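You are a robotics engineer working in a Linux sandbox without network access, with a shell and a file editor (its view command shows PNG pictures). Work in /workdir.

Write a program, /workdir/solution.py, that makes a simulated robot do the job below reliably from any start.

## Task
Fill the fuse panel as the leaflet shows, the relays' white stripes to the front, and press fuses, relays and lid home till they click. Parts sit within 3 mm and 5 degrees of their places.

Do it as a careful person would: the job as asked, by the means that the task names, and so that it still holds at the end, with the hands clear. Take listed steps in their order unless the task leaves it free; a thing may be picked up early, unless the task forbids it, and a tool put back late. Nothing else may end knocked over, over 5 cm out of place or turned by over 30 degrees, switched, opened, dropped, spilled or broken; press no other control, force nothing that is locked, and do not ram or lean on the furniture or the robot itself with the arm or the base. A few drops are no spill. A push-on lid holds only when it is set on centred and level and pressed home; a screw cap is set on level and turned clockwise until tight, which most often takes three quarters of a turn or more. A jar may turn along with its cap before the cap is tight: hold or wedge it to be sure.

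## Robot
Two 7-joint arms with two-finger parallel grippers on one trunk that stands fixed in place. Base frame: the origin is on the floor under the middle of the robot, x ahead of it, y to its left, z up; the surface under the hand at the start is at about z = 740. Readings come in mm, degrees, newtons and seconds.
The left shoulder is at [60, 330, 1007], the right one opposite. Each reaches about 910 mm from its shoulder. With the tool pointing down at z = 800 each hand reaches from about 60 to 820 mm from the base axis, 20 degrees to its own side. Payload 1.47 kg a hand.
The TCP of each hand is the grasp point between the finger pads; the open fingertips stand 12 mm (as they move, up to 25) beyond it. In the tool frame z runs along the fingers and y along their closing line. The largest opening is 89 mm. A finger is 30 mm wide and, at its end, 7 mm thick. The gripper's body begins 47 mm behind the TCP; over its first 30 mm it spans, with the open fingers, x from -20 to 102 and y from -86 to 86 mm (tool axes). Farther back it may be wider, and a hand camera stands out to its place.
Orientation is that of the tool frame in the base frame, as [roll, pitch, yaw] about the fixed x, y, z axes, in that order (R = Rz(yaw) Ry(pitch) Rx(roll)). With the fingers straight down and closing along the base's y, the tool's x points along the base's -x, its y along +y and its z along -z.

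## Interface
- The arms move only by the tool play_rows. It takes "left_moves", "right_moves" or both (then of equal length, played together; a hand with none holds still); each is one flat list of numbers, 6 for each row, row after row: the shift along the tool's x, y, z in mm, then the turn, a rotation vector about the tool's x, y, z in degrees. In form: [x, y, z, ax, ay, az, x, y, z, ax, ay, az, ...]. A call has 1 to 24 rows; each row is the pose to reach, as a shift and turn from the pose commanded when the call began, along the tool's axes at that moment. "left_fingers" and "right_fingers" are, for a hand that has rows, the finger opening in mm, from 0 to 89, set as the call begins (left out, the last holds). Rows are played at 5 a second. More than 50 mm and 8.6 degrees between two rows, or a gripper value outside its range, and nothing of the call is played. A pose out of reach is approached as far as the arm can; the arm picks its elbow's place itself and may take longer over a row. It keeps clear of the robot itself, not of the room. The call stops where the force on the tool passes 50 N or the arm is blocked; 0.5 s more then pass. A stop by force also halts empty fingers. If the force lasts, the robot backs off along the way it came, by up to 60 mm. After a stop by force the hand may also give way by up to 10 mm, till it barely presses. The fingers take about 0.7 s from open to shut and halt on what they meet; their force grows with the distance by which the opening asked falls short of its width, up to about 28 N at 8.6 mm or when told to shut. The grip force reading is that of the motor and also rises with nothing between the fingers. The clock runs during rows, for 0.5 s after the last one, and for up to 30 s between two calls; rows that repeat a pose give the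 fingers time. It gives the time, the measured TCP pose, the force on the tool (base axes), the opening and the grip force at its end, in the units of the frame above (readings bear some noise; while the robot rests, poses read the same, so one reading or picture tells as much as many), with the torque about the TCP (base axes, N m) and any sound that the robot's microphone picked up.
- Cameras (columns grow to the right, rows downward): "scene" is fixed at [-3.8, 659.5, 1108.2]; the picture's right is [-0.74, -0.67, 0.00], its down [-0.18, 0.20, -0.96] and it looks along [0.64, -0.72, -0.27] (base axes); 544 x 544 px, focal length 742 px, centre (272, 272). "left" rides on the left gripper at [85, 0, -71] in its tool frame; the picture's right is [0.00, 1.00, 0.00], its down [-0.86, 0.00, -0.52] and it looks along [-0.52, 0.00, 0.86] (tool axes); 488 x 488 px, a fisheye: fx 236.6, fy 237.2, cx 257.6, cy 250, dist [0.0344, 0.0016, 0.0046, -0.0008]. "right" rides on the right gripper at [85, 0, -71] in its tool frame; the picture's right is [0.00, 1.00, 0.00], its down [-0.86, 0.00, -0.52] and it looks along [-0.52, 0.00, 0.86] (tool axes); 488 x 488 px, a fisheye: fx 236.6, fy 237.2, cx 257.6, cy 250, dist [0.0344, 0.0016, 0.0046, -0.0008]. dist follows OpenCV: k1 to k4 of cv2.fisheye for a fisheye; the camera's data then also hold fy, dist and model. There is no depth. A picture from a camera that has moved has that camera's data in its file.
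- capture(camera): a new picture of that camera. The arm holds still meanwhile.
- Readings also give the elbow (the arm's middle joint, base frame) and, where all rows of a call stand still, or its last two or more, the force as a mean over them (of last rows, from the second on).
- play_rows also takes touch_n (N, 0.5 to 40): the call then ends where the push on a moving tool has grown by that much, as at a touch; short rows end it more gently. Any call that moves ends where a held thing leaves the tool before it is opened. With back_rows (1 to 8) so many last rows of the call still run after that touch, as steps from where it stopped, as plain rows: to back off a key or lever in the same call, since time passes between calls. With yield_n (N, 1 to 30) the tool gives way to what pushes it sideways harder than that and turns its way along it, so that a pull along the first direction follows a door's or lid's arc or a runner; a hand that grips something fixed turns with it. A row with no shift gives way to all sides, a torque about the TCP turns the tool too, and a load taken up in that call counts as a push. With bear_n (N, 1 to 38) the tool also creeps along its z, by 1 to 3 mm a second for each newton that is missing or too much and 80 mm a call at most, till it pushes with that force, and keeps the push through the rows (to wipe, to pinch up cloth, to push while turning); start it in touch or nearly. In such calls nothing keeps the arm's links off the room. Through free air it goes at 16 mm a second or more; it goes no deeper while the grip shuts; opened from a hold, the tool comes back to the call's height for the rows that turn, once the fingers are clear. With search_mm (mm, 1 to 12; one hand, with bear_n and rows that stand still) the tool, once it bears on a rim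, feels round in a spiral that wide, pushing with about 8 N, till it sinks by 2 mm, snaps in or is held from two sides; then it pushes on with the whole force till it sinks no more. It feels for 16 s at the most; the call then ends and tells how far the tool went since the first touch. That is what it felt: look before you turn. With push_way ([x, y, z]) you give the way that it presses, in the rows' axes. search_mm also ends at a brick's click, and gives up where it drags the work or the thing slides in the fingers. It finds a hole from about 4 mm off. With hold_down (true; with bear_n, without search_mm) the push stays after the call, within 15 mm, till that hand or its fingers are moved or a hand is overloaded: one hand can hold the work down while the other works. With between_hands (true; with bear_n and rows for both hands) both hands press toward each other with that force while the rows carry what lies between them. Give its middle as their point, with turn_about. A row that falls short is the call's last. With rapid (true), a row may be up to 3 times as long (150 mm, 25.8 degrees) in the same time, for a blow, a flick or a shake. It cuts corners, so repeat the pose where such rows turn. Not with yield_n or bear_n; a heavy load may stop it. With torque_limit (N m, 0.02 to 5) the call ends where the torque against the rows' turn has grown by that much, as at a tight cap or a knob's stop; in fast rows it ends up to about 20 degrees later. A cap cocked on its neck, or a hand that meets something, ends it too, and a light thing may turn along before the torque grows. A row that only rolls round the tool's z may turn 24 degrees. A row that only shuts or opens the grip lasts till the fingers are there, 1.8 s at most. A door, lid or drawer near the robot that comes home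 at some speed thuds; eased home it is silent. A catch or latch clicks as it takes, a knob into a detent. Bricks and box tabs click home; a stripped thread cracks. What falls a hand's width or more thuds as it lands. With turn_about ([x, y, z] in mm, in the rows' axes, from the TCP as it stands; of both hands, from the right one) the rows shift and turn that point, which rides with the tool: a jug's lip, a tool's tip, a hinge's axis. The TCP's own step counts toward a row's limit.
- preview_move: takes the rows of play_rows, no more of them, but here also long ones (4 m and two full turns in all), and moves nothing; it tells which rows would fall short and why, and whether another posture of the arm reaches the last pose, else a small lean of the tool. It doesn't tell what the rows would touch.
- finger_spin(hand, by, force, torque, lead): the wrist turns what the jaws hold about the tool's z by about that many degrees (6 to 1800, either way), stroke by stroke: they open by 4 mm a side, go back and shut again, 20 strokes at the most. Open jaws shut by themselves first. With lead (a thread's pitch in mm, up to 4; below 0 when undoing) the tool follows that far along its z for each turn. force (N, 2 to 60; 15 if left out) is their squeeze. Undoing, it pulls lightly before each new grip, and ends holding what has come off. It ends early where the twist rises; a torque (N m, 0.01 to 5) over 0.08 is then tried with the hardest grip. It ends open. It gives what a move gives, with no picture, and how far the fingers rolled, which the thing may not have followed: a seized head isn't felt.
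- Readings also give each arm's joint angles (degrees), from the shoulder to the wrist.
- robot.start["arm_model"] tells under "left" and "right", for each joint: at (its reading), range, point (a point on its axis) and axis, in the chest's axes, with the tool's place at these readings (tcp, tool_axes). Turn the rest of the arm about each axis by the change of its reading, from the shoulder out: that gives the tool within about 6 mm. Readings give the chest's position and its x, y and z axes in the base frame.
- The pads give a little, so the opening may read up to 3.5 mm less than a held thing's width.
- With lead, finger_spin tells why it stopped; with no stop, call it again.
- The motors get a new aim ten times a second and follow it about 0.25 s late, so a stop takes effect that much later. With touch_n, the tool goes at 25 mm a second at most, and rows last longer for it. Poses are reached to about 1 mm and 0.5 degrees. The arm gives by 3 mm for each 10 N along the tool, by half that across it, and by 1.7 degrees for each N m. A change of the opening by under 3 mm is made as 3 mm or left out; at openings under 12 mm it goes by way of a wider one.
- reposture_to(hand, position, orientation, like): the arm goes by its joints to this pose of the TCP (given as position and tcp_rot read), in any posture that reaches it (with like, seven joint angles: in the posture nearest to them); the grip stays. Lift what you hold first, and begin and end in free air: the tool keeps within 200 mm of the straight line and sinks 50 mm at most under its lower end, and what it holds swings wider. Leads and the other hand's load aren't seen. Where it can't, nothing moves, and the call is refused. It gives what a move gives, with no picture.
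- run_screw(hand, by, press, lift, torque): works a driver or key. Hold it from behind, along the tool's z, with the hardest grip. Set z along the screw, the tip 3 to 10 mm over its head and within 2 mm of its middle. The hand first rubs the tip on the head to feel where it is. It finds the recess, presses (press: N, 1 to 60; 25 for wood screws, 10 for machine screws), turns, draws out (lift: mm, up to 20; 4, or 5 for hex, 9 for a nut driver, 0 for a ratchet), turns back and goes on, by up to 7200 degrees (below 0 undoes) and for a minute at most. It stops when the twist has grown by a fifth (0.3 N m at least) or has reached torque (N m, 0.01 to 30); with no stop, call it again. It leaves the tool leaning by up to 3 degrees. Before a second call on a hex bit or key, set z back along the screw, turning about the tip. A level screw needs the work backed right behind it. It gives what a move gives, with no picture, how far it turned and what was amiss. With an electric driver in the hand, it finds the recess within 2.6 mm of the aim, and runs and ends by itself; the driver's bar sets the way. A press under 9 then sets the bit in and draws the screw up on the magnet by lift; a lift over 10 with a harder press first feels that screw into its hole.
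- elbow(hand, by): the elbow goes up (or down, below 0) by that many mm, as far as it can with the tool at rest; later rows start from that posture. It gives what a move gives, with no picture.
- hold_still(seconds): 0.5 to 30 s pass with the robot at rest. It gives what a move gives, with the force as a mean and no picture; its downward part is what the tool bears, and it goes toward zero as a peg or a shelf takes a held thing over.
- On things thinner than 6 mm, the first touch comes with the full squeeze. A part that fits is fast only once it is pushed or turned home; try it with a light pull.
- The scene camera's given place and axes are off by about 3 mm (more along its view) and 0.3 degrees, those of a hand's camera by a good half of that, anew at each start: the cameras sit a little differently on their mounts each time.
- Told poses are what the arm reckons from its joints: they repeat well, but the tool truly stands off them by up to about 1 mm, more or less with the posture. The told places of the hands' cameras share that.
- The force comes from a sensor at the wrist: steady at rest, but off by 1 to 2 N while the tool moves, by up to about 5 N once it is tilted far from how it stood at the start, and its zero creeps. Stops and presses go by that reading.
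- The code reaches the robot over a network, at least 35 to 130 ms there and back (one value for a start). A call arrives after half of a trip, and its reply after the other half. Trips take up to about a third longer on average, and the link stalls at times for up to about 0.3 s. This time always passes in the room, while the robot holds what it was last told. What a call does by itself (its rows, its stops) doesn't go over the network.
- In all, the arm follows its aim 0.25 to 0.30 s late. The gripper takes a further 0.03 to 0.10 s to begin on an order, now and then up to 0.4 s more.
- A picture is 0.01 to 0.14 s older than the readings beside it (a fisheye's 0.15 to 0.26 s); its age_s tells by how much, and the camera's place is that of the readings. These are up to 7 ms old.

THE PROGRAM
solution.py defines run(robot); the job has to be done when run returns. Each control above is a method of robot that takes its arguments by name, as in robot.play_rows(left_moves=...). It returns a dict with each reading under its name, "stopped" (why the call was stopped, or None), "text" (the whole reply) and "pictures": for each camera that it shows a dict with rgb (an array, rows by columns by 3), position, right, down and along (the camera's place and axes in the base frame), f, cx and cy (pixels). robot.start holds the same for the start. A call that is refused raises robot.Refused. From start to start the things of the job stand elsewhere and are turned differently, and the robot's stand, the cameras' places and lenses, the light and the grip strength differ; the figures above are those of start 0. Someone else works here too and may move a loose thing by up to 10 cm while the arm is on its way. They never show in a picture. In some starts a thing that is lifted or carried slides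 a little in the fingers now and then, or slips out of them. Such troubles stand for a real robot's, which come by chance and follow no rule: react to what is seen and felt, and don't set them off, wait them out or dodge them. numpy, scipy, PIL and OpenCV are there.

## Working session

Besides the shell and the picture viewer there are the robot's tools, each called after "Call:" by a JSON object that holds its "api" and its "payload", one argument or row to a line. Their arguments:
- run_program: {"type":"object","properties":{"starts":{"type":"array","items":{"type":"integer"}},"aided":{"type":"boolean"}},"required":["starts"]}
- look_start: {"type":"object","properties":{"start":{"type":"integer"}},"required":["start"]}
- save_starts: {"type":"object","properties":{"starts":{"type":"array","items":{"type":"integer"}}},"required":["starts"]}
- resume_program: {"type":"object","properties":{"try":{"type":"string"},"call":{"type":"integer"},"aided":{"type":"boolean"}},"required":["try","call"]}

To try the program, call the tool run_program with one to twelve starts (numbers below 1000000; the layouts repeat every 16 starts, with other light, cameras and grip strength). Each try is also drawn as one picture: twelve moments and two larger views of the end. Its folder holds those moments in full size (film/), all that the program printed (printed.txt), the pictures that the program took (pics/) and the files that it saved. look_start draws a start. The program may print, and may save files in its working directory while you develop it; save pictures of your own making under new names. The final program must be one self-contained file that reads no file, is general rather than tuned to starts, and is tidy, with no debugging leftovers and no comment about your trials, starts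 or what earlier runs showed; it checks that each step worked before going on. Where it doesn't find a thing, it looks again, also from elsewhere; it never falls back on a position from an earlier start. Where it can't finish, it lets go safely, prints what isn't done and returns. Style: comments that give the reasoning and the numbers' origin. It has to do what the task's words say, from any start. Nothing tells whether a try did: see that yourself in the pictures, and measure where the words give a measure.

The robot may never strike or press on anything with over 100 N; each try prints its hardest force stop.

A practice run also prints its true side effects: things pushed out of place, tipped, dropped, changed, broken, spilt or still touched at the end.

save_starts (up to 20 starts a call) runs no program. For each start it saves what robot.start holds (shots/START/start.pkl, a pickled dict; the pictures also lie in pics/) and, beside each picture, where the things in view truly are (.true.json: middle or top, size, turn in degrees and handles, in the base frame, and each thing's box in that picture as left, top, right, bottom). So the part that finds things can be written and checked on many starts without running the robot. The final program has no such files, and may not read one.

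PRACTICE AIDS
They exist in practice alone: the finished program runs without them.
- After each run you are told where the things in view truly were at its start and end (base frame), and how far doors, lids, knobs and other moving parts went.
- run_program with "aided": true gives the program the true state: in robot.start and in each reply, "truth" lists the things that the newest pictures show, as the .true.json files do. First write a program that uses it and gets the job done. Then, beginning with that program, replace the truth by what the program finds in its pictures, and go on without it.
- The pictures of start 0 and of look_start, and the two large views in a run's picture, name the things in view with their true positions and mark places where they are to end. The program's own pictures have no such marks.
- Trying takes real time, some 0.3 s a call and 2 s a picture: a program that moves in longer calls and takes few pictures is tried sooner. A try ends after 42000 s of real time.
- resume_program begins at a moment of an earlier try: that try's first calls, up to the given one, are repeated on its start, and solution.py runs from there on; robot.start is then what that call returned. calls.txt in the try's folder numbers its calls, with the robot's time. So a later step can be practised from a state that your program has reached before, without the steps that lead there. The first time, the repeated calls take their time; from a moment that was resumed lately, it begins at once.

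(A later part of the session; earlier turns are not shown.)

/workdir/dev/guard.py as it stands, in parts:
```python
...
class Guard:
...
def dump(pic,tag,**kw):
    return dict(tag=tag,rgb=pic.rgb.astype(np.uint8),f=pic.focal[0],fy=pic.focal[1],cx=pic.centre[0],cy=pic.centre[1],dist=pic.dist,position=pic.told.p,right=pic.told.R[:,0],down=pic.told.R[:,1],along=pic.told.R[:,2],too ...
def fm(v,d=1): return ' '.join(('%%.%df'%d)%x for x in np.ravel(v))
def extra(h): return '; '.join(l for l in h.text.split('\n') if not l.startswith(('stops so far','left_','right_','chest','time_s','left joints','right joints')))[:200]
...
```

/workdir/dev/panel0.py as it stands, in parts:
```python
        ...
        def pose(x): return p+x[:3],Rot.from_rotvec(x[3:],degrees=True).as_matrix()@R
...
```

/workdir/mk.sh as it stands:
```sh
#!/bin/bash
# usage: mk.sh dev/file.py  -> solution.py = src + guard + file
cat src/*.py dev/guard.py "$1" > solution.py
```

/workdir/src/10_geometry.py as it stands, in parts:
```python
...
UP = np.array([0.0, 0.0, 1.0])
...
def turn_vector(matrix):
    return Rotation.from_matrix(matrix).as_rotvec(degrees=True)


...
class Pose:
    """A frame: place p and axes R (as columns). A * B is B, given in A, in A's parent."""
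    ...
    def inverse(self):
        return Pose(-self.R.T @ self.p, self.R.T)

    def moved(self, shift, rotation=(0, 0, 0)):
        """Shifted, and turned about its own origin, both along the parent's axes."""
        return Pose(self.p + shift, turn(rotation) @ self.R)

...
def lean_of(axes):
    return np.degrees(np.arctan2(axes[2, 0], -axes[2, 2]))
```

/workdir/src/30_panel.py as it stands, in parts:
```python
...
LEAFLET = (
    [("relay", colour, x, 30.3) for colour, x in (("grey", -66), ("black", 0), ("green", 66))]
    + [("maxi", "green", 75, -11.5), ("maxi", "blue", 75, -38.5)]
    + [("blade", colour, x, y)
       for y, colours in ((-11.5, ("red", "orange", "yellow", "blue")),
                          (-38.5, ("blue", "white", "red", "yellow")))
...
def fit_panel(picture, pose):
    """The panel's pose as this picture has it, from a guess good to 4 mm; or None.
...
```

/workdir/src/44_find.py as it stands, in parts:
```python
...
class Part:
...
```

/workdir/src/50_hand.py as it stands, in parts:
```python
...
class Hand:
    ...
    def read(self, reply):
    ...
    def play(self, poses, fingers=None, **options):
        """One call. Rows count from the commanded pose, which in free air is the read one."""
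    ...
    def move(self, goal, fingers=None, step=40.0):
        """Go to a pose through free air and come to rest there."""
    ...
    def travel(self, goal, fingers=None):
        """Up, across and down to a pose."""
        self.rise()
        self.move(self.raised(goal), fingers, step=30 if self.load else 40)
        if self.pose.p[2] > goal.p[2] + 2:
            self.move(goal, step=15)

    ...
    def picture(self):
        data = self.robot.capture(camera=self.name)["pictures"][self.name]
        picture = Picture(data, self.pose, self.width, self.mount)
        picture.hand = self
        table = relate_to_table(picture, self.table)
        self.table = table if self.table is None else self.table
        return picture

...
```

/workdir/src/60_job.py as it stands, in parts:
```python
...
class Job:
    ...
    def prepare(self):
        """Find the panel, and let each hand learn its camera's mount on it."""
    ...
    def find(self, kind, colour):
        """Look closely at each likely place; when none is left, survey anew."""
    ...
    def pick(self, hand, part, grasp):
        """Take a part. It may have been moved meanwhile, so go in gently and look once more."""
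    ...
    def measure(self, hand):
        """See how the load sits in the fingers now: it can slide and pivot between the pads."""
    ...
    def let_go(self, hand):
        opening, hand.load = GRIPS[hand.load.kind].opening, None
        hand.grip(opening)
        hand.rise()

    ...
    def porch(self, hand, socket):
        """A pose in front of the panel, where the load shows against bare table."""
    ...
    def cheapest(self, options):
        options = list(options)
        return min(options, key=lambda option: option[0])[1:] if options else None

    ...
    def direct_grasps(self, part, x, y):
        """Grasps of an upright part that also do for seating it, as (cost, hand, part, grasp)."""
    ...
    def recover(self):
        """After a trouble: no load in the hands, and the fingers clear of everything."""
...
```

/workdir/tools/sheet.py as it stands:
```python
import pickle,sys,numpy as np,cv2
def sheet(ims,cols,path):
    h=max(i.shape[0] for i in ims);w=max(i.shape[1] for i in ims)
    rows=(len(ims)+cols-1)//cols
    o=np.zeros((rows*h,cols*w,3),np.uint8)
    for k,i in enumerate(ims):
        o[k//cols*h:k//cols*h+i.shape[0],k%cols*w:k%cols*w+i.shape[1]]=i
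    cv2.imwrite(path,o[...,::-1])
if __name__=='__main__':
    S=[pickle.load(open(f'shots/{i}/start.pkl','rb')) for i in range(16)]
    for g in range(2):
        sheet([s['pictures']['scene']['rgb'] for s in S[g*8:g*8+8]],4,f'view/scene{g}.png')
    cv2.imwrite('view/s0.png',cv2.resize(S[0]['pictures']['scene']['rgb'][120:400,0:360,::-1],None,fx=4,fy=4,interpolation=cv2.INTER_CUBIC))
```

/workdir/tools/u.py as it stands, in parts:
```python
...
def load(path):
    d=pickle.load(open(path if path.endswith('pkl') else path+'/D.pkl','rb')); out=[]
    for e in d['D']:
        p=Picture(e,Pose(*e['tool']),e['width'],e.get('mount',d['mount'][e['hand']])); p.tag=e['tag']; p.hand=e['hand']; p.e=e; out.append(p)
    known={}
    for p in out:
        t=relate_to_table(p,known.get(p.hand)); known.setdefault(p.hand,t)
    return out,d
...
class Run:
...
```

```bash
cd /workdir && cat > /tmp/a.py <<'E'
exec(open('/workdir/tools/u.py').read())
R=Run('030_start0')
for k in (108,113,123,130,142,152):
    p=R[k]; print(k,p.e['hand'],p.tool.p,'yaw %.0f lean %.0f'%(p.tool.yaw,lean_of(p.tool.R)),p.e['q'],'load',p.e['load'][0],p.e['load'][1].round(2).tolist())
E
python3 /tmp/a.py; for s in 1 2 12; do echo; echo start $s; sed -n '/===== maxi green/,$p' runs/030_start$s/printed.txt | grep -E "=====|press|slipp|push_home|stopped" | cut -c1-200 | head -${N:-44}; done | head -c 15000
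```

```text
108 left [492.   18.5 859.6] yaw 0 lean 10 [ 48.8  14.8 -11.7 120.   -5.2  37.5  41.7] load [-7.04 -0.   29.64] [[0.0, 0.98, 0.17], [1.0, -0.0, 0.0], [0.0, 0.17, -0.98]]
113 left [489.   18.  859.7] yaw 180 lean 22 [   9.6   35.8   28.2   88.6   -3.8   77.3 -142.9] load [-14.51  -0.    32.5 ] [[0.0, -0.93, 0.37], [-1.0, -0.0, 0.0], [0.0, -0.37, -0.93]]
123 left [488.1  18.  860.5] yaw 180 lean 22 [  11.7   34.9   25.2   88.8   -1.8   77.2 -144.6] load [-15.59  -0.    34.94] [[0.0, -0.93, 0.37], [-1.0, -0.0, 0.0], [0.0, -0.37, -0.93]]
130 right [489.7  18.8 860.4] yaw 180 lean 22 [  10.3   41.    33.1   82.4   -7.3   78.8 -137.5] load [-13.71   0.    32.4 ] [[0.0, -0.93, 0.37], [-1.0, -0.0, -0.0], [0.0, -0.37, -0.93]]
142 right [489.7  19.  860.5] yaw 180 lean 22 [  -2.4   50.9   54.9   80.6  -24.    83.3 -127.4] load [-13.21   0.    32.52] [[0.0, -0.93, 0.37], [-1.0, -0.0, -0.0], [0.0, -0.37, -0.93]]
152 left [488.8  18.5 860.5] yaw -180 lean 22 [  -5.5   44.    50.1   87.7  -18.4   80.1 -133.3] load [-15.76   0.    36.08] [[0.0, -0.93, 0.37], [-1.0, -0.0, -0.0], [0.0, -0.37, -0.93]]

start 1
[92 113s] ===== maxi green 75 -11.5
[358 490s] press CLICK xy 0.6 -0.0 | 9.8/2 9.2/3 9.2/5 6.9/4 6.7/6 4.5/5 4.5/7 4.0/7 4.0/8 3.6/10 3.2/13 2.7/14 1.9/16 -2.1/13 -2.1/5 -2.0/3 -2.0/1 side 3.7
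[360 493s] ===== maxi blue 75 -38.5
[391 529s] press no xy 0.1 0.1 | 11.2/0 11.3/3 11.3/4 11.0/6 11.0/7 10.8/9 10.8/11 10.8/3 10.8/1 side 2.8
[403 539s] press no xy -0.1 -0.5 | 11.7/1 11.7/3 11.7/4 11.7/6 11.7/8 11.7/10 11.7/2 11.6/1 side 3.3
[414 548s] press no xy 0.8 -0.6 | 11.5/2 11.5/4 11.2/6 11.1/7 11.1/10 11.2/1 side 3.6
[427 559s] press no xy -0.0 0.4 | 11.5/1 11.4/3 11.4/4 11.3/6 11.1/8 10.9/8 10.9/10 10.9/3 10.9/2 side 3.5
[449 577s] press CLICK xy 0.4 0.4 | 11.7/1 11.7/3 11.0/5 10.9/6 10.9/8 10.8/8 10.8/11 10.8/12 10.8/16 10.7/17 10.6/20 3.7/14 3.7/17 3.6/19 2.9/22 -1.2/20 -1.3/6 -1.3/1 side 4.0
[451 580s] ===== blade red -83 -11.5
[488 622s] press CLICK xy 0.3 0.5 | 8.3/0 7.3/2 6.5/4 6.0/6 5.9/7 5.6/9 5.5/11 5.2/14 4.8/16 4.8/19 3.5/18 3.2/21 -0.7/19 -0.8/4 -0.8/1 side 3.7
[490 625s] ===== blade orange -49 -11.5
[540 679s] press CLICK xy 0.3 0.1 | 10.0/2 9.6/4 9.2/5 9.0/6 8.7/8 8.6/10 8.3/13 8.3/15 8.3/18 8.2/20 8.1/22 5.8/22 5.4/24 3.2/24 2.5/26 -0.6/24 -0.7/6 -0.7/2 -0.7/2 side 4.1
[543 683s] ===== blade yellow -15 -11.5
[682 876s] press no xy -0.2 -0.3 | 5.5/2 5.2/4 5.0/5 4.8/6 4.7/8 4.7/10 4.6/2 side 2.3
[709 898s] press no xy 0.2 0.1 | 6.9/2 6.5/3 5.9/5 5.6/6 5.4/7 5.0/10 4.8/12 4.8/15 4.8/18 4.7/20 4.6/21 1.9/22 1.9/24 1.6/26 1.1/28 0.6/30 -0.2/32 -0.9/34 -1.5/35 -2.2/38 -2.3/7 -2.3/3 -2.3/2 side 4.
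[712 902s] push_home
[740 926s]    ! left stopped in row 1 (left hand): the arm was blocked; the commanded pose is now the measured one q 56 62 -40 60 34 55 20
[741 927s] press no xy 0.1 -0.3 | 9.1/0 8.7/2 8.6/5 8.5/6 8.4/8 8.3/9 8.3/10 8.2/13 7.9/14 7.9/16 7.8/17 7.7/18 7.6/20 7.6/22 7.5/23 7.4/25 7.4/27 7.4/27 7.3/30 7.2/31 7.2/32 7.1/34 7.0/36 7.3/3 9.4/0
[765 948s]    ! left stopped in row 1 (left hand): the arm was blocked (hand on something outside); the commanded pose is now the measured one q 55 62 -39 60 33 55 21
[766 948s] press no xy -0.0 -0.1 | 8.7/1 8.6/4 8.5/6 8.4/7 8.2/8 8.2/10 8.2/12 8.1/13 8.0/14 7.9/17 7.9/17 7.8/20 7.7/22 7.4/22 7.4/24 7.3/27 7.2/27 7.1/30 7.1/30 7.0/31 6.9/34 7.3/3 7.8/-0 side 4.4
[899 1100s]    ! right stopped in row 1 (right hand): the arm was blocked (hand on something outside); the commanded pose is now the measured one q 14 46 13 81 -16 46 33
[900 1100s] press no xy 0.6 -0.1 | 9.8/1 9.8/5 9.1/6 8.4/7 8.4/8 8.4/10 8.0/12 7.2/15 6.9/17 5.7/18 5.4/20 4.9/22 4.3/23 2.0/24 1.5/26 0.3/29 -0.2/30 -1.0/32 -1.5/35 -2.0/36 -2.5/38 -2.5/4 -2.5/-3 sid
[902 1104s] push_home
[928 1125s]    ! right stopped in row 1 (right hand): the arm was blocked (hand on something outside); the commanded pose is now the measured one q 15 44 12 81 -16 46 33
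[928 1125s] press no xy 0.1 0.2 | 11.0/0 11.0/3 10.9/4 10.9/6 10.9/7 10.8/9 10.7/11 10.7/11 10.6/14 10.5/16 10.5/17 10.5/19 10.4/21 10.4/22 10.3/24 10.2/25 10.2/27 10.1/29 10.0/30 10.0/32 9.8/34 9.7/3
[953 1146s]    ! right stopped in row 1 (right hand): the arm was blocked; the commanded pose is now the measured one q 15 44 11 82 -16 46 34
[953 1146s] press no xy 0.4 0.6 | 10.9/1 10.9/2 10.8/4 10.8/6 10.7/7 10.6/9 10.6/10 10.5/13 10.4/15 10.4/16 10.3/17 10.2/19 10.2/21 10.1/22 10.0/24 10.0/26 9.9/27 9.7/28 9.6/30 9.6/32 9.5/34 9.9/1 sid
[1208 1427s] press no xy 0.5 -0.1 | 11.3/0 11.3/3 11.3/5 11.3/6 11.3/9 11.1/10 11.1/1 side 3.4
[1228 1444s] press CLICK xy 0.8 -0.0 | 7.6/0 7.3/2 6.3/4 6.2/6 5.8/7 5.8/9 5.5/12 5.2/14 4.8/15 4.3/18 3.4/20 3.1/21 3.0/24 2.6/27 -2.9/23 -3.0/3 -3.0/2 side 4.8
[1230 1447s] ===== blade blue 19 -11.5
[1270 1494s] press CLICK xy -0.3 -0.9 | 7.4/0 6.7/2 5.9/4 5.8/5 5.7/6 5.7/9 5.7/11 5.7/13 5.7/15 5.7/17 5.4/20 5.3/19 2.2/20 -1.6/20 -1.6/6 -1.6/2 side 3.6
[1272 1498s] ===== blade blue -83 -38.5
[1312 1543s] press CLICK xy -0.7 -0.3 | 6.5/0 6.4/3 5.9/5 5.6/6 5.2/7 5.0/9 4.9/10 4.7/13 4.7/15 4.8/18 4.6/21 4.3/22 3.7/24 3.2/26 0.1/25 0.1/29 -2.6/-1 side 4.2
[1314 1546s] ===== blade white -49 -38.5
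[1357 1594s]    ! right stopped in row 1 (right hand): the force on the tool passed its limit at 50 N (the readings are from after the stop); the commanded pose is now the measured one q 14 43 18 88 -
[1357 1594s] press no xy -0.2 0.3 | 7.3/1 6.8/2 6.2/4 5.7/6 5.7/7 5.5/8 5.2/10 4.7/14 3.7/14 3.7/16 3.2/19 2.6/21 2.1/23 1.3/24 0.5/27 -0.2/29 -1.0/31 -1.8/33 -2.9/-0 side 3.8
[1360 1598s] push_home
[1382 1617s] press CLICK xy -0.5 -0.2 | 2.0/1 1.9/3 1.7/4 1.6/6 1.7/8 1.6/10 1.6/12 1.5/13 1.4/16 1.4/18 1.4/19 -0.6/18 -0.2/3 -0.1/2 side 3.2
[1383 1618s] ===== blade red -15 -38.5
[1428 1668s] press no xy -0.5 -0.6 | 7.0/0 6.6/3 6.3/4 6.0/5 5.9/7 5.9/9 5.9/12 5.9/14 5.9/18 5.8/19 5.5/22 4.8/24 3.6/24 1.8/25 0.9/27 -2.1/27 -2.1/30 -2.6/31 -3.9/31 -4.0/8 -4.0/2 side 4.4
[1431 1672s] push_home
[1457 1694s] press CLICK xy 0.3 0.0 | 1.9/1 1.8/3 1.7/4 1.7/6 1.6/8 1.6/9 1.5/11 1.5/13 1.4/15 1.3/17 1.3/18 1.3/20 1.3/21 1.3/23 -1.1/23 -0.8/6 -0.7/3 -0.3/0 side 2.2
[1458 1696s] ===== blade yellow 19 -38.5

start 2
[186 254s] ===== maxi green 75 -11.5
[228 306s] press CLICK xy 0.2 0.3 | 8.4/0 7.7/3 6.7/4 6.2/6 5.9/7 3.2/6 3.1/9 2.7/12 2.3/14 1.8/16 1.4/20 0.9/22 -3.2/18 -3.0/-1 side 4.0
[232 312s] ===== maxi blue 75 -38.5
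[269 360s] press no xy 0.5 -0.1 | 11.4/1 11.4/4 11.3/8 11.3/10 13.4/-0 side 1.9
[279 369s] press no xy 0.5 -0.1 | 11.5/0 11.8/4 11.7/6 11.7/9 11.7/13 13.4/0 side 2.5
[289 378s] press no xy -0.3 -0.9 | 11.7/1 11.7/5 11.6/6 11.6/9 11.6/15 15.5/-0 side 4.3
[298 385s] press no xy -0.7 0.4 | 12.5/0 11.6/3 11.5/4 11.5/8 11.5/12 14.1/-0 side 3.4
[307 393s] press no xy 0.2 0.0 | 12.5/0 11.5/3 11.5/6 11.5/8 11.4/12 13.1/-0 side 2.3
[316 401s] press no xy 0.1 -0.4 | 11.4/1 11.4/5 11.4/8 11.3/11 13.9/0 side 2.4
[325 409s] press no xy -0.8 -0.1 | 11.1/1 11.0/6 11.0/6 10.9/10 13.7/-0 side 4.3
[335 417s] press no xy 0.3 -0.3 | 11.5/0 11.5/4 11.5/8 11.4/9 11.4/13 13.9/-0 side 3.5
[344 425s] press no xy 0.1 -0.4 | 11.4/2 11.3/4 11.3/9 11.3/9 12.3/0 side 2.8
[353 433s] press no xy 0.2 -0.4 | 11.6/2 11.6/4 11.5/5 11.5/9 12.8/0 side 2.2
[362 441s] press no xy -0.1 -0.1 | 12.0/0 11.8/4 11.8/8 11.7/10 13.5/0 side 3.4
[378 455s] press no xy 0.5 0.2 | 11.8/-0 11.5/4 11.4/7 11.4/9 11.4/13 13.2/0 side 2.6
[387 463s] press no xy -0.6 0.4 | 12.4/0 11.5/3 11.5/5 11.4/8 11.3/11 13.0/0 side 1.7
[396 471s] press no xy -0.2 -0.0 | 12.7/0 11.2/2 11.2/5 11.1/9 11.1/13 15.2/-0 side 3.8
[405 478s] press no xy -0.0 -0.1 | 11.6/1 11.6/5 11.5/9 11.5/12 14.1/0 side 3.0
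[414 486s] press no xy 0.1 0.1 | 11.4/0 11.3/4 11.2/7 11.2/9 13.2/0 side 2.5
[424 495s] press no xy 0.5 0.2 | 11.5/0 11.3/4 11.3/7 11.3/9 11.3/13 14.3/-0 side 2.9
[433 503s] press no xy 0.0 -0.2 | 11.4/1 11.4/4 11.3/6 11.3/9 13.2/0 side 2.0
[442 510s] press no xy -0.0 0.3 | 11.5/0 11.5/4 11.5/8 11.5/10 13.3/0 side 2.9
[451 518s] press no xy 0.3 -0.3 | 11.3/1 11.2/4 11.2/6 11.1/9 13.3/0 side 2.6
[461 527s] press no xy 0.6 -0.8 | 11.5/0 11.2/4 11.1/7 11.1/9 11.1/13 13.7/0 side 2.8
[470 534s] press no xy -0.4 -0.1 | 11.2/2 11.2/4 11.2/8 11.2/12 14.5/-0 side 3.9
[486 549s] press no xy 0.3 -0.5 | 11.0/0 10.7/4 10.6/7 10.6/9 10.5/12 12.6/-0 side 3.9
[495 557s] press no xy 0.2 -0.4 | 12.2/0 12.1/4 12.1/6 12.0/9 12.0/14 15.0/-0 side 4.2
[504 565s] press no xy 0.7 0.1 | 13.1/0 12.3/3 12.2/5 12.2/8 12.1/12 15.0/-0 side 2.2
[512 572s] press no xy -0.0 -0.0 | 12.1/1 12.1/3 12.1/7 12.1/11 15.1/-0 side 3.7
[521 580s] press no xy -0.1 -0.3 | 13.1/0 12.0/3 12.0/5 12.0/8 11.9/12 14.7/-0 side 3.1
[530 588s] press no xy 0.5 -0.1 | 12.1/1 12.1/5 12.0/8 12.0/11 14.0/-0 side 1.4
[539 595s] press no xy 0.1 0.6 | 13.0/0 11.9/2 11.8/6 11.8/7 11.8/13 14.7/-0 side 3.8
[548 603s] press no xy 0.4 0.2 | 12.4/-0 12.0/3 11.9/5 11.9/8 11.9/10 12.9/-0 side 1.9
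[557 611s] press no xy -0.1 0.4 | 13.0/0 12.1/2 12.1/5 12.0/8 12.0/11 13.8/-0 side 3.0
[565 618s] press no xy -0.2 -0.0 | 12.7/0 11.9/2 11.9/7 11.9/9 14.4/0 side 3.0
[574 626s] press no xy 0.5 0.3 | 12.0/1 11.9/4 11.9/8 11.8/12 15.0/0 side 1.7

start 12
[254 301s] ===== maxi green 75 -11.5
[288 351s] press no xy 0.2 -0.4 | 10.9/-0 10.9/4 10.9/4 10.9/7 10.9/10 11.6/-0 side 3.0
[298 360s] press no xy 0.3 -0.1 | 11.8/2 11.7/4 11.7/6 11.7/9 11.7/12 12.3/0 side 3.6
[308 370s] press no xy -0.1 0.2 | 11.9/2 11.8/4 11.8/7 11.8/8 11.8/10 11.9/1 side 3.2
[327 387s] press CLICK xy -0.2 -0.4 | 9.3/1 8.9/3 8.2/4 7.8/5 5.9/5 5.9/7 5.8/10 5.4/13 4.0/14 4.0/18 3.8/20 -0.3/16 -0.4/3 -0.4/0 side 3.6
[331 394s] ===== maxi blue 75 -38.5
[363 442s] press no xy -0.9 0.5 | 10.9/1 10.8/2 10.7/6 10.6/9 12.5/-0 side 4.0
[372 450s] press no xy 0.3 0.1 | 12.6/2 12.6/6 12.6/7 12.6/10 13.8/-0 side 2.2
[381 460s] press no xy 0.7 -0.4 | 12.8/0 12.6/4 12.6/6 12.5/8 12.5/12 14.5/0 side 2.7
[400 478s] press CLICK xy 0.0 -0.0 | 11.2/2 10.1/3 9.1/4 8.3/7 6.6/6 6.6/8 6.4/11 6.1/14 5.8/18 5.7/20 5.3/24 1.3/18 -0.4/21 -0.4/-2 side 5.7
[405 486s] ===== blade red -83 -11.5
[447 540s] press CLICK xy 0.1 0.0 | 7.3/2 7.1/3 6.6/5 6.2/6 6.2/8 5.8/10 5.4/12 5.3/14 5.4/18 5.3/20 5.1/22 2.4/20 1.9/24 -2.9/20 -3.0/4 -3.0/1 side 3.9
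[449 544s] ===== blade orange -49 -11.5
[495 603s] press CLICK xy 0.2 0.3 | 10.1/1 9.6/3 8.9/4 8.6/5 8.6/8 8.5/9 8.5/12 8.5/14 8.4/18 8.0/19 7.9/22 6.1/22 5.0/24 -0.1/18 -0.2/4 -0.2/2 side 4.9
[498 608s] ===== blade yellow -15 -11.5
[549 672s] press no xy -0.2 0.1 | 7.1/1 6.5/3 6.0/5 5.5/5 5.2/7 5.1/10 4.8/13 4.4/15 4.4/18 4.0/21 3.4/23 1.0/22 1.0/26 0.7/28 0.0/31 -0.4/32 -1.7/35 -2.0/36 -2.6/38 -2.8/42 -2.9/-1 side 9.4
[552 677s] push_home
[581 703s] press no xy 0.1 -0.0 | 10.6/-0 10.4/3 10.3/4 10.0/6 9.8/8 9.6/10 9.5/10 9.3/13 9.3/16 9.2/16 9.1/19 9.0/20 8.9/22 8.8/24 8.8/26 8.8/28 8.7/28 8.6/32 8.5/33 8.4/34 8.3/37 8.3/38 8.1/41 8.0/4
[611 730s] press no xy 0.4 0.2 | 10.1/1 9.8/4 9.8/6 9.6/8 9.5/9 9.4/11 9.4/13 9.3/15 9.3/18 9.2/18 9.1/20 9.1/21 9.0/24 8.9/27 8.8/27 8.6/30 8.6/31 8.5/33 8.4/35 8.3/37 8.2/38 8.2/39 8.1/42 7.9/44 9.7
yellow blade: it slipped out of the fingers
[821 1052s] press CLICK xy 0.4 0.3 | 11.4/0 10.9/2 10.7/3 10.1/5 9.8/7 9.7/9 9.5/11 9.5/13 9.4/17 9.2/19 8.8/22 7.0/22 7.0/26 7.0/29 7.0/32 6.9/34 6.8/36 4.1/35 4.0/5 4.0/1 side 4.8
[823 1055s] ===== blade blue 19 -11.5
[875 1120s] press CLICK xy -0.2 0.1 | 6.4/2 5.7/4 5.1/6 4.9/8 4.8/9 4.2/11 4.0/14 4.0/16 3.8/19 1.4/19 1.4/21 0.8/24 0.3/25 -0.4/28 -1.3/30 -2.2/32 -4.0/3 -4.0/-1 side 3.6
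[877 1124s] ===== blade blue -83 -38.5
[923 1177s] press CLICK xy 0.3 -0.2 | 7.3/1 6.6/3 5.8/4 5.5/6 5.5/8 5.5/10 5.5/12 5.5/15 5.5/17 4.0/18 3.0/20 2.8/23 2.7/24 2.5/25 1.6/29 1.3/29 1.3/32 0.9/35 0.5/36 0.3/10 0.3/3 0.4/1 side 5.0
[925 1180s] ===== blade white -49 -38.5
```

```bash
cd /workdir && sed -n 955,975p runs/030_start0/calls.txt | cut -c1-260; ls dev; sed -n 1,60p dev/e11.py | head -5; grep -l "yield_n" dev/*.py
```

```text
955 1123.9 s play_rows
956 1124.7 s play_rows
957 1125.4 s play_rows
958 1126.2 s play_rows
959 1127.0 s play_rows
960 1127.7 s play_rows
961 1128.5 s play_rows
962 1129.3 s play_rows
963 1130.0 s play_rows
964 1130.8 s play_rows
965 1131.6 s play_rows
966 1132.3 s play_rows
967 1133.3 s play_rows
968 1134.1 s play_rows
969 1135.6 s play_rows
970 1137.2 s play_rows
971 1139.5 s play_rows
972 1140.5 s play_rows
973 1140.5 s capture
974 1141.6 s play_rows
975 1142.7 s play_rows
base.py
cam.py
e1.py
e10.py
e11.py
e2.py
e3.py
e4.py
e5.py
e6.py
e7.py
e8.py
e9.py
guard.py
main.py
panel0.py
def run(robot):
    robot=Guard(robot,300,400)
    L=Hand(robot,'left'); R=Hand(robot,'right'); rec=Rec(robot,R); R.mount=np.array([0.12,-0.11,-0.98,0.06,-0.09,-0.03])
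    def say(t): rec.shot(R,t); print(t,fm(R.pose.p),'q',fm(R.joints,0),'w',R.width,'F',fm(R.force),extra(R),rec.tr('green maxi fuse'))
    L.move(L.pose.moved(UP*80)); L.move(Pose([450,380,980],tool_axes(0,10)))
```

```bash
cd /workdir && for s in 1 2 12; do echo; echo start $s; sed -n '/===== maxi green/,$p' runs/030_start$s/printed.txt | grep -vE "  panel|press no|press CL|None$|While cl|survey" | cut -c1-190 | head -$([ $s = 1 ] && echo 42 || echo 24); done
```

```text
start 1
[92 113s] ===== maxi green 75 -11.5
[98 119s] examine #22 570 -226 [0.25, 0.21, 0.34, 0.55, 0.67, 0.3, 0.28] at 569.6 -228.6 763.7 yaw 179 tilt 90 | err -160.4 -316.6 -0.3 yaw -88.0 tilt 0
[110 139s] picked #24 right lean -0 head 89 [0.69, 0.68] w 28.1 at 570.5 -234.5 763.4 yaw 178 tilt 90 | err -159.5 -322.5 -0.6 yaw -88.0 tilt 0 q 6 23 8 115 -4 42 -72
[120 159s] measure #25 [0.51] tip moved -4.4 0.0 -1.8 turn -0.1 -14.0 0.1 at 541.2 -155.1 823.1 yaw -90 tilt 14 | err -188.8 -243.1 59.1 yaw -88.0 tilt 0
green maxi: it has turned in the fingers
[130 172s] examine #28 532 -156 [0.49, 0.46, 0.33, 0.38, 0.45, 0.56, 0.38] at 527.7 -158.8 779.8 yaw 178 tilt 90 | err -202.3 -246.8 15.8 yaw -88.0 tilt 0
green maxi: the fingers shut to 0.0 mm, not to 29.3
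[151 201s] examine #33 522 -158 [0.35, 0.37, 0.34, 0.49, 0.26, 0.39, 0.4, 0.5, 0.52, 0.28] at 527.4 -152.3 780.3 yaw 0 tilt 90 | err -202.6 -240.3 16.3 yaw -88.0 tilt 0
[167 226s] picked #36 right lean -0 head -90 [0.46, 0.47, 0.42] w 28.1 at 526.5 -153.2 780.3 yaw -0 tilt 90 | err -203.5 -241.2 16.3 yaw -88.0 tilt 0 q 14 15 4 123 -1 42 109
green maxi: the right hand does not get to [730. -80. 848.]
[184 252s] put down 570 -85 lean 50 head -0 q 97 57 -83 131 -60 -27 114
[192 262s] examine #38 576 -85 [0.28, 0.27, 0.37, 0.56, 0.58, 0.35, 0.21] at 577.8 -88.9 763.7 yaw 180 tilt 90 | err -152.2 -176.9 -0.3 yaw -88.0 tilt 0
[204 281s] picked #40 right lean 0 head 90 [0.55, 0.52] w 27.4 at 576.4 -96.7 763.7 yaw -179 tilt 90 | err -153.6 -184.7 -0.3 yaw -88.0 tilt 0 q 12 33 17 101 -12 48 -56
[212 299s] measure #41 [0.43] tip moved 5.9 -0.1 -9.2 turn 0.1 15.0 -0.1 at 543.1 -155.8 832.0 yaw -90 tilt 15 | err -186.9 -243.8 68.0 yaw -88.0 tilt 0
green maxi: it has turned in the fingers
[223 313s] examine #44 513 -86 [0.28, 0.22, 0.39, 0.62, 0.65, 0.3, 0.26] at 514.9 -90.2 762.6 yaw -129 tilt 90 | err -215.1 -178.2 -1.4 yaw -88.0 tilt 0
[235 334s] picked #46 right lean -0 head 140 [0.68, 0.7] w 28.1 at 519.9 -94.1 762.6 yaw -130 tilt 90 | err -210.1 -182.1 -1.4 yaw -88.0 tilt 0 q 8 21 22 120 -12 41 -102
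green maxi: the right hand does not get to [731. -80. 848.]
[249 359s] put down 570 -85 lean 50 head -0 q 95 42 -68 139 -11 -18 59
[258 369s] examine #48 594 -91 [0.31, 0.29, 0.38, 0.33, 0.3, 0.5, 0.33] at 594.0 -83.8 779.9 yaw -91 tilt 90 | err -136.0 -171.8 15.9 yaw -88.0 tilt 0
green maxi: the fingers shut to 0.0 mm, not to 29.3
[285 402s] examine #55 594 -91 [0.44, 0.52, 0.51, 0.42, 0.31, 0.31, 0.32, 0.33, 0.44, 0.25] at 589.5 -81.9 781.3 yaw 1 tilt 90 | err -140.5 -169.9 17.3 yaw -88.0 tilt 0
green maxi: the fingers shut to 0.0 mm, not to 29.3
[308 435s] examine #60 593 -91 [0.49, 0.45, 0.49, 0.42, 0.27, 0.31, 0.4, 0.37, 0.58, 0.34] at 594.0 -84.8 774.5 yaw -90 tilt 90 | err -136.0 -172.8 10.5 yaw -88.0 tilt 0
[324 454s] examine #64 729 94 [0.77, 0.24, 0.21, 0.19, 0.2, 0.4, 0.32] at 730.2 86.7 763.9 yaw -89 tilt 0 | err 0.2 -1.3 -0.1 yaw -88.0 tilt 0
[331 465s] picked #65 left lean 28 head 1 [0.57] w 29.2 at 731.0 87.2 763.9 yaw -87 tilt 0 | err 1.0 -0.8 -0.1 yaw -88.0 tilt 0 q 44 45 -26 92 15 21 17
[334 470s] measure #66 [0.8] tip moved 0.1 0.0 0.1 turn -0.0 0.7 0.0 at 541.4 -155.5 832.0 yaw -90 tilt 0 | err 0.4 0.5 -1.0 yaw -89.0 tilt 0
[360 493s] ===== maxi blue 75 -38.5
[366 500s] examine #69 728 154 [0.88, 0.31, 0.2, 0.19, 0.28, 0.35, 0.31] at 728.5 147.0 764.5 yaw -91 tilt 0 | err 0.5 -1.0 0.5 yaw -88.0 tilt 0
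[373 511s] picked #70 left lean 22 head -1 [0.9] w 29.6 at 728.6 147.1 764.3 yaw -88 tilt 0 | err 0.6 -0.9 0.3 yaw -88.0 tilt 0 q 37 43 -25 92 20 28 4
[376 516s] measure #71 [0.83] tip moved -0.5 0.4 -0.2 turn -0.0 -1.3 -0.0 at 541.7 -156.9 830.8 yaw -90 tilt 1 | err 0.7 -0.9 -0.2 yaw -87.0 tilt 0
[451 580s] ===== blade red -83 -11.5
[458 588s] examine #74 612 208 [0.81, 0.38, 0.23, 0.29, 0.42, 0.22, 0.29] at 615.8 204.8 757.5 yaw -61 tilt 0 | err 0.8 -1.2 0.5 yaw -61.0 tilt 0
[465 600s] picked #75 left lean 10 head 29 [0.84] w 19.2 at 615.8 204.3 757.5 yaw -62 tilt 0 | err 0.8 -1.7 0.5 yaw -61.0 tilt 0 q 50 33 -39 111 21 37 30
[468 604s] measure #76 [0.85] tip moved 1.1 -0.0 0.4 turn 0.0 2.2 -0.0 at 541.4 2.1 832.8 yaw -90 tilt 2 | err 0.4 0.1 0.8 yaw -89.0 tilt 1
[490 625s] ===== blade orange -49 -11.5
[497 632s] examine #79 600 142 [0.47, 0.37, 0.34, 0.37, 0.39, 0.33, 0.26] at 600.3 143.6 758.0 yaw -60 tilt 0 | err 0.3 -0.4 1.0 yaw -61.0 tilt 0
[514 656s] picked #82 left lean 10 head 30 [0.55, 0.49, 0.56] w 19.2 at 605.4 144.6 757.9 yaw -61 tilt 0 | err 5.4 0.6 0.9 yaw -61.0 tilt 0 q 57 35 -40 108 21 39 37
[517 659s] measure #83 [0.89] tip moved -2.3 -0.0 -2.5 turn 0.0 -1.1 -0.0 at 537.4 -31.6 835.0 yaw -90 tilt 1 | err 2.4 -0.6 3.0 yaw -90.0 tilt 0
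[543 683s] ===== blade yellow -15 -11.5
[550 690s] examine #86 659 127 [0.61, 0.33, 0.22, 0.31, 0.35, 0.22, 0.22] at 660.8 125.0 757.6 yaw -61 tilt 0 | err 0.8 -1.0 0.6 yaw -61.0 tilt 0
[557 702s] picked #87 left lean 10 head 29 [0.56] w 19.2 at 661.1 124.7 757.6 yaw -62 tilt 0 | err 1.1 -1.3 0.6 yaw -61.0 tilt 0 q 50 44 -37 92 24 46 36

start 2
[186 254s] ===== maxi green 75 -11.5
[194 264s] examine #33 795 40 [0.72, 0.29, 0.2, 0.2, 0.19, 0.36, 0.21] at 799.7 33.6 763.4 yaw -60 tilt 0 | err 0.7 -0.4 -0.6 yaw -61.0 tilt 0
[203 282s] picked #34 right lean 34 head 29 [0.69] w 29.2 at 800.2 32.6 763.5 yaw -64 tilt 0 | err 1.2 -1.4 -0.5 yaw -61.0 tilt 0 q 22 63 6 58 -4 25 -2
[206 286s] measure #35 [0.86] tip moved 1.1 0.0 0.7 turn -0.2 1.1 0.2 at 491.2 -137.0 832.2 yaw -90 tilt 1 | err 1.2 -0.0 -2.8 yaw -90.0 tilt 1
[232 312s] ===== maxi blue 75 -38.5
[241 322s] examine #38 767 94 [0.69, 0.28, 0.26, 0.18, 0.21, 0.35, 0.27] at 771.4 87.0 765.0 yaw -61 tilt 0 | err 1.4 1.0 1.0 yaw -61.0 tilt 0
[255 346s] picked #40 right lean 34 head 32 [0.57, 0.58] w 29.6 at 772.9 85.9 764.9 yaw -58 tilt 0 | err 2.9 -0.1 0.9 yaw -61.0 tilt 0 q 27 63 6 58 -7 25 1
[258 350s] measure #41 [0.88] tip moved -4.0 0.0 -3.1 turn -0.4 -7.9 0.5 at 487.5 -135.9 831.9 yaw -91 tilt 8 | err -1.5 0.1 -1.1 yaw -92.0 tilt 0
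[366 444s] measure #43 [0.82] tip moved -0.1 0.0 -0.0 turn -0.2 -0.4 0.2 at 490.6 -255.2 833.4 yaw -90 tilt 1 | err -0.4 -0.2 -0.6 yaw -91.0 tilt 8
[474 538s] measure #45 [0.82] tip moved 0.2 0.0 0.3 turn -0.1 0.5 0.1 at 490.5 -256.0 833.8 yaw -90 tilt 1 | err -0.5 0.0 -1.2 yaw -91.0 tilt 8
blue maxi: it does not find its way in
[582 639s] put down 535 -225 lean 42 head 1 q 92 24 -85 154 -36 -22 55
[590 649s] examine #48 513 -227 [0.27, 0.2, 0.89, 0.58, 0.4, 0.25, 0.23] at 518.2 -225.9 743.5 yaw -91 tilt 90 | err 0.2 -0.9 -0.5 yaw -90.0 tilt 90
[602 667s] picked #51 right lean -0 head -0 [0.8] w 29.2 at 517.6 -226.6 743.3 yaw -90 tilt 90 | err -0.4 -1.6 -0.7 yaw -90.0 tilt 90 q 12 12 2 134 -1 34 15
[609 681s] put down 465 -225 lean 0 head -60 q 14 -1 3 138 0 43 77
[615 687s] examine #53 465 -226 [0.21, 0.21, 0.87, 0.54, 0.36, 0.2, 0.22] at 468.7 -230.3 744.6 yaw -150 tilt 90 | err 0.7 -1.3 0.6 yaw -150.0 tilt 90
[622 702s] picked #54 right lean -0 head 120 [0.91] w 29.2 at 470.0 -230.9 744.5 yaw -149 tilt 90 | err 2.0 -1.9 0.5 yaw -150.0 tilt 90 q 28 8 -10 141 3 31 -105
[631 722s] measure #55 [0.79] tip moved 14.4 -0.5 4.2 turn 0.0 28.0 0.0 at 483.6 -255.9 818.4 yaw -90 tilt 28 | err 1.6 -0.9 -2.6 yaw -90.0 tilt 27
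blue maxi: it has turned in the fingers
[641 736s] examine #58 526 -226 [0.32, 0.17, 0.43, 0.29, 0.24, 0.19, 0.27] at 531.4 -224.8 742.4 yaw -158 tilt 90 | err 1.4 -0.8 -14.6 yaw 23.0 tilt 180
blue maxi: it is no longer where it was seen
[654 759s] examine #61 531 -226 [0.17, 0.36, 0.19, 0.41, 0.38, 0.24, 0.2, 0.31] at 531.6 -225.8 743.0 yaw -156 tilt 90 | err 1.6 -1.8 -14.0 yaw 23.0 tilt 180
blue maxi: it is no longer where it was seen
[667 782s] examine #64 531 -226 [0.18, 0.38, 0.19, 0.44, 0.3, 0.24, 0.25, 0.3] at 531.2 -225.8 743.5 yaw -157 tilt 90 | err 1.2 -1.8 -13.5 yaw 23.0 tilt 180

start 12
[254 301s] ===== maxi green 75 -11.5
[263 315s] examine #68 813 40 [0.75, 0.28, 0.29, 0.19, 0.21, 0.34, 0.19] at 817.8 33.4 764.1 yaw -69 tilt 0 | err 2.8 -0.6 0.1 yaw -69.0 tilt 0
[272 333s] picked #69 right lean 40 head 21 [0.98] w 29.1 at 815.7 33.6 764.1 yaw -70 tilt 0 | err 0.7 -0.4 0.1 yaw -69.0 tilt 0 q 26 65 0 58 -11 18 14
[276 339s] measure #70 [0.93] tip moved -0.1 0.0 -0.2 turn -0.0 -3.7 -0.0 at 541.3 -254.4 833.0 yaw -90 tilt 4 | err 0.3 -0.4 -1.0 yaw -90.0 tilt 0
[331 394s] ===== maxi blue 75 -38.5
[339 404s] examine #73 798 82 [0.74, 0.3, 0.24, 0.23, 0.2, 0.39, 0.17] at 796.5 89.7 764.5 yaw -69 tilt 0 | err 2.5 -0.3 0.5 yaw -69.0 tilt 0
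[349 425s] picked #74 right lean 40 head 20 [0.96] w 29.1 at 794.8 89.8 764.4 yaw -69 tilt 0 | err 0.8 -0.2 0.4 yaw -69.0 tilt 0 q 31 67 -2 53 -14 20 22
[352 431s] measure #75 [0.92] tip moved -0.2 -0.0 -0.3 turn -0.0 -3.1 0.0 at 541.7 -254.1 832.5 yaw -90 tilt 3 | err 0.7 -0.1 -0.5 yaw -90.0 tilt 0
[405 486s] ===== blade red -83 -11.5
[414 498s] examine #78 618 114 [0.78, 0.48, 0.26, 0.3, 0.44, 0.3, 0.29] at 617.3 109.4 757.4 yaw -114 tilt 0 | err 2.3 -0.6 0.4 yaw -114.0 tilt 0
[423 516s] picked #79 right lean 10 head -24 [0.79] w 19.2 at 615.7 110.2 757.3 yaw -114 tilt 0 | err 0.7 0.2 0.3 yaw -114.0 tilt 0 q 35 57 10 58 -19 62 72
[426 520s] measure #80 [0.87] tip moved 0.8 0.0 0.4 turn -0.0 -0.4 0.0 at 541.6 -96.2 832.2 yaw -90 tilt 0 | err 1.6 -0.2 0.2 yaw -90.0 tilt 0
[449 544s] ===== blade orange -49 -11.5
[458 556s] examine #83 557 82 [0.52, 0.47, 0.23, 0.29, 0.3, 0.21, 0.25] at 558.5 85.2 757.2 yaw -115 tilt 0 | err 2.5 -0.8 0.2 yaw -114.0 tilt 0
[472 580s] picked #85 right lean 10 head -25 [0.62, 0.53] w 19.2 at 561.2 83.4 757.1 yaw -113 tilt 0 | err 5.2 -2.6 0.1 yaw -114.0 tilt 0 q 25 45 24 82 -32 56 85
[475 584s] measure #86 [0.89] tip moved -2.5 0.0 -3.5 turn 0.0 -1.0 -0.0 at 537.5 -132.2 835.3 yaw -90 tilt 1 | err 2.5 -0.2 3.3 yaw -89.0 tilt 0
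[498 608s] ===== blade yellow -15 -11.5
[507 621s] examine #89 578 22 [0.83, 0.4, 0.27, 0.34, 0.41, 0.29, 0.22] at 579.8 25.2 756.8 yaw -114 tilt 0 | err 1.8 -0.8 -0.2 yaw -114.0 tilt 0
[520 644s] picked #91 right lean 10 head -23 [0.45, 0.43] w 19.2 at 578.4 26.0 756.7 yaw -113 tilt 0 | err 0.4 0.0 -0.3 yaw -114.0 tilt 0 q 10 43 35 90 -40 54 84
[523 648s] measure #92 [0.67] tip moved 0.5 0.0 0.2 turn -0.0 1.1 0.0 at 540.5 -164.5 832.5 yaw -90 tilt 1 | err 0.5 0.5 -0.5 yaw -90.0 tilt 0
[552 677s] push_home
yellow blade: it does not click home
[627 750s] examine #97 633 148 [0.78, 0.41, 0.25, 0.33, 0.38, 0.28, 0.22] at 635.9 151.7 757.1 yaw -114 tilt 0 | err 1.9 -0.3 0.1 yaw -114.0 tilt 0
[634 762s] picked #98 left lean 34 head -24 [0.43] w 19.2 at 635.2 150.7 757.1 yaw -114 tilt 0 | err 1.2 -1.3 0.1 yaw -114.0 tilt 0 q 2 27 10 126 -31 -7 17
```

```bash
cd /workdir
cat > dev/e12.py <<'E'
LOG=[]
def run(robot):
    r=Guard(robot,1200,1100); job=Job(r); job.prepare()
    key=[t for t in r.start['truth'] if t['name']=='panel lid' or 'holder' in t['name']]
    mode=MODES[int(round(r.start['left_position'][0]))] if int(round(r.start['left_position'][0])) in MODES else 'yield'
    print('mode',mode,r.start['left_position'])
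    def tr(name,near):
        T=[t for t in r.truth if t['name'].startswith(name)]
        t=min(T,key=lambda t:np.linalg.norm(t['centre']-near)) if T else dict(centre=[0,0,0],tilt=-1)
        return t['centre'],t['tilt']
    def push(h,goal,above,limit,name,ff=True):
        h.move(goal.moved(UP*above),step=10); h.clicked=False
        rest,yielded,touch,cmd=h.force,np.zeros(2),None,h.pose.p.copy(); T=[]
        for _ in range(40):
            F=h.force-rest; height=h.pose.p[2]-goal.p[2]
            T.append((h.pose.p-goal.p,F,yielded.copy(),tr(name,goal.p),h.joints,turn_vector(h.pose.R@goal.R.T)))
            if F[2]>1.8 and touch is None: touch=len(T)-1
            if F[2]>limit or height<-2.5 or h.clicked or (h.stopped and len(T)>1): break
            if touch is None: side=np.clip(.6*(goal.p-h.pose.p)[:2],-.6,.6)*(height>above-6)
            else:
                side=.27*F[:2]
                if ff: side=side+(yielded+side)*2/max(F[2],5)
                yielded+=side
            h.play([h.pose.moved([*side,-1.7])])
        if not h.stopped: h.play([h.pose.moved([*-.8*yielded,.75*(h.force-rest)[2]])]*2)
        i=touch or len(T)-1
        print(' xy',fm(T[i][0][:2]),'CLICK' if h.clicked else '','|',' '.join('%.1f/%.0f'%(t[0][2],t[1][2]) for t in T[i-1:]),'| side',fm([np.hypot(*t[1][:2]) for t in T[i:]],0),'| y',fm(yielded),'tilt',T[-1][3][1],file=OUT)
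        LOG.append((goal.p,T)); pickle.dump(LOG,open('L.pkl','wb'))
        return T
    OUT=open('trace.txt','w',1)
    steps=[s for s in LEAFLET if s[0]=='blade' and s[1] in ('red','blue','yellow')]
    for n,(kind,colour,x,y) in enumerate(steps):
        try:
            job.lead,job.tried=None,[]
            part=job.find(kind,colour); h,part,grasp=job.cheapest(job.direct_grasps(part,x,y)); job.pick(h,part,grasp)
            h.travel(job.porch(h,(x,y))); job.measure(h); load=h.load
            home=job.home(kind,x,y,h.panel); h.travel((home*load.pose.inverse()).moved(UP*20))
            seen=fit_panel(h.picture(),h.panel); home=Pose(job.home(kind,x,y,seen).p,home.R)
            print('==',colour,x,y,h.name,'lean %.0f'%lean_of(h.pose.R),file=OUT); name=colour+' blade'
            if mode=='scan' and n<2:
                for off in ([(0,d) for d in (0,.6,1.2,1.8,2.6,3.6,-.6,-1.2,-1.8,-2.6,-3.6)] if n==0 else [(d,0) for d in (0,.6,1.2,1.8,2.6,-.6,-1.2,-1.8,-2.6)]):
                    goal=home*Pose([*off,0])*load.pose.inverse(); print(off,end='',file=OUT)
                    push(h,goal,11.5,13,name)
                    h.play([h.pose.moved(UP*z) for z in (3,6,9,12,14,14)]); 
            goal=home*load.pose.inverse()
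            if mode=='yield':
                h.move(goal.moved(UP*10.5),step=10); h.play([h.pose.moved(.6*(goal.p-h.pose.p)*[1,1,0]-UP*1.5)]); rest=h.force; h.clicked=False
                for f in (7,13,19,26,32):
                    t0=r.last['time_s']
                    h.play([h.pose]*12,bear_n=f,yield_n=1 if n%2==0 else 2,push_way=list(map(float,h.pose.R.T@-UP)))
                    print(' bear',f,fm(h.pose.p-goal.p),'F',fm(h.force-rest),'rot',fm(turn_vector(h.pose.R@goal.R.T)),tr(name,goal.p),'%.1fs'%(r.last['time_s']-t0),extra(h),file=OUT)
                    if h.clicked: break
            else: push(h,goal,11.5,34,name)
            job.seated.append(Part(kind,colour,home)); job.let_go(h); h.picture(); print(' end',tr(name,goal.p),file=OUT)
        except Trouble as t:
            print(t,file=OUT); job.recover()
E
python3 - <<'E'
import pickle
for s in range(16):
    try: d=pickle.load(open('/workdir/shots/%d/start.pkl'%s,'rb')); print(s,d['left_position'],end='; ')
    except Exception as e: print(s,e)
E
```

```text
0 [432.8, 246.9, 1091.3]; 1 [396.4, 238.5, 1052.5]; 2 [444.1, 130.1, 1033.4]; 3 [376.0, 269.9, 1093.0]; 4 [375.2, 270.4, 1097.8]; 5 [454.7, 323.0, 1052.1]; 6 [411.5, 213.2, 1047.1]; 7 [379.0, 265.3, 1065.0]; 8 [471.5, 235.6, 1006.7]; 9 [419.8, 194.7, 1032.7]; 10 [495.5, 334.9, 992.2]; 11 [352.8, 169.4, 1097.8]; 12 [492.0, 207.7, 992.3]; 13 [418.5, 256.6, 1094.8]; 14 [375.6, 270.4, 1097.7]; 15 [409.0, 218.1, 1098.0]; 
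```

```bash
cd /workdir && ./mk.sh dev/e12.py && echo "MODES={433:'scan',444:'scan',396:'yield',455:'ff',412:'ff'}" >> solution.py
```

```text
(no output)
```

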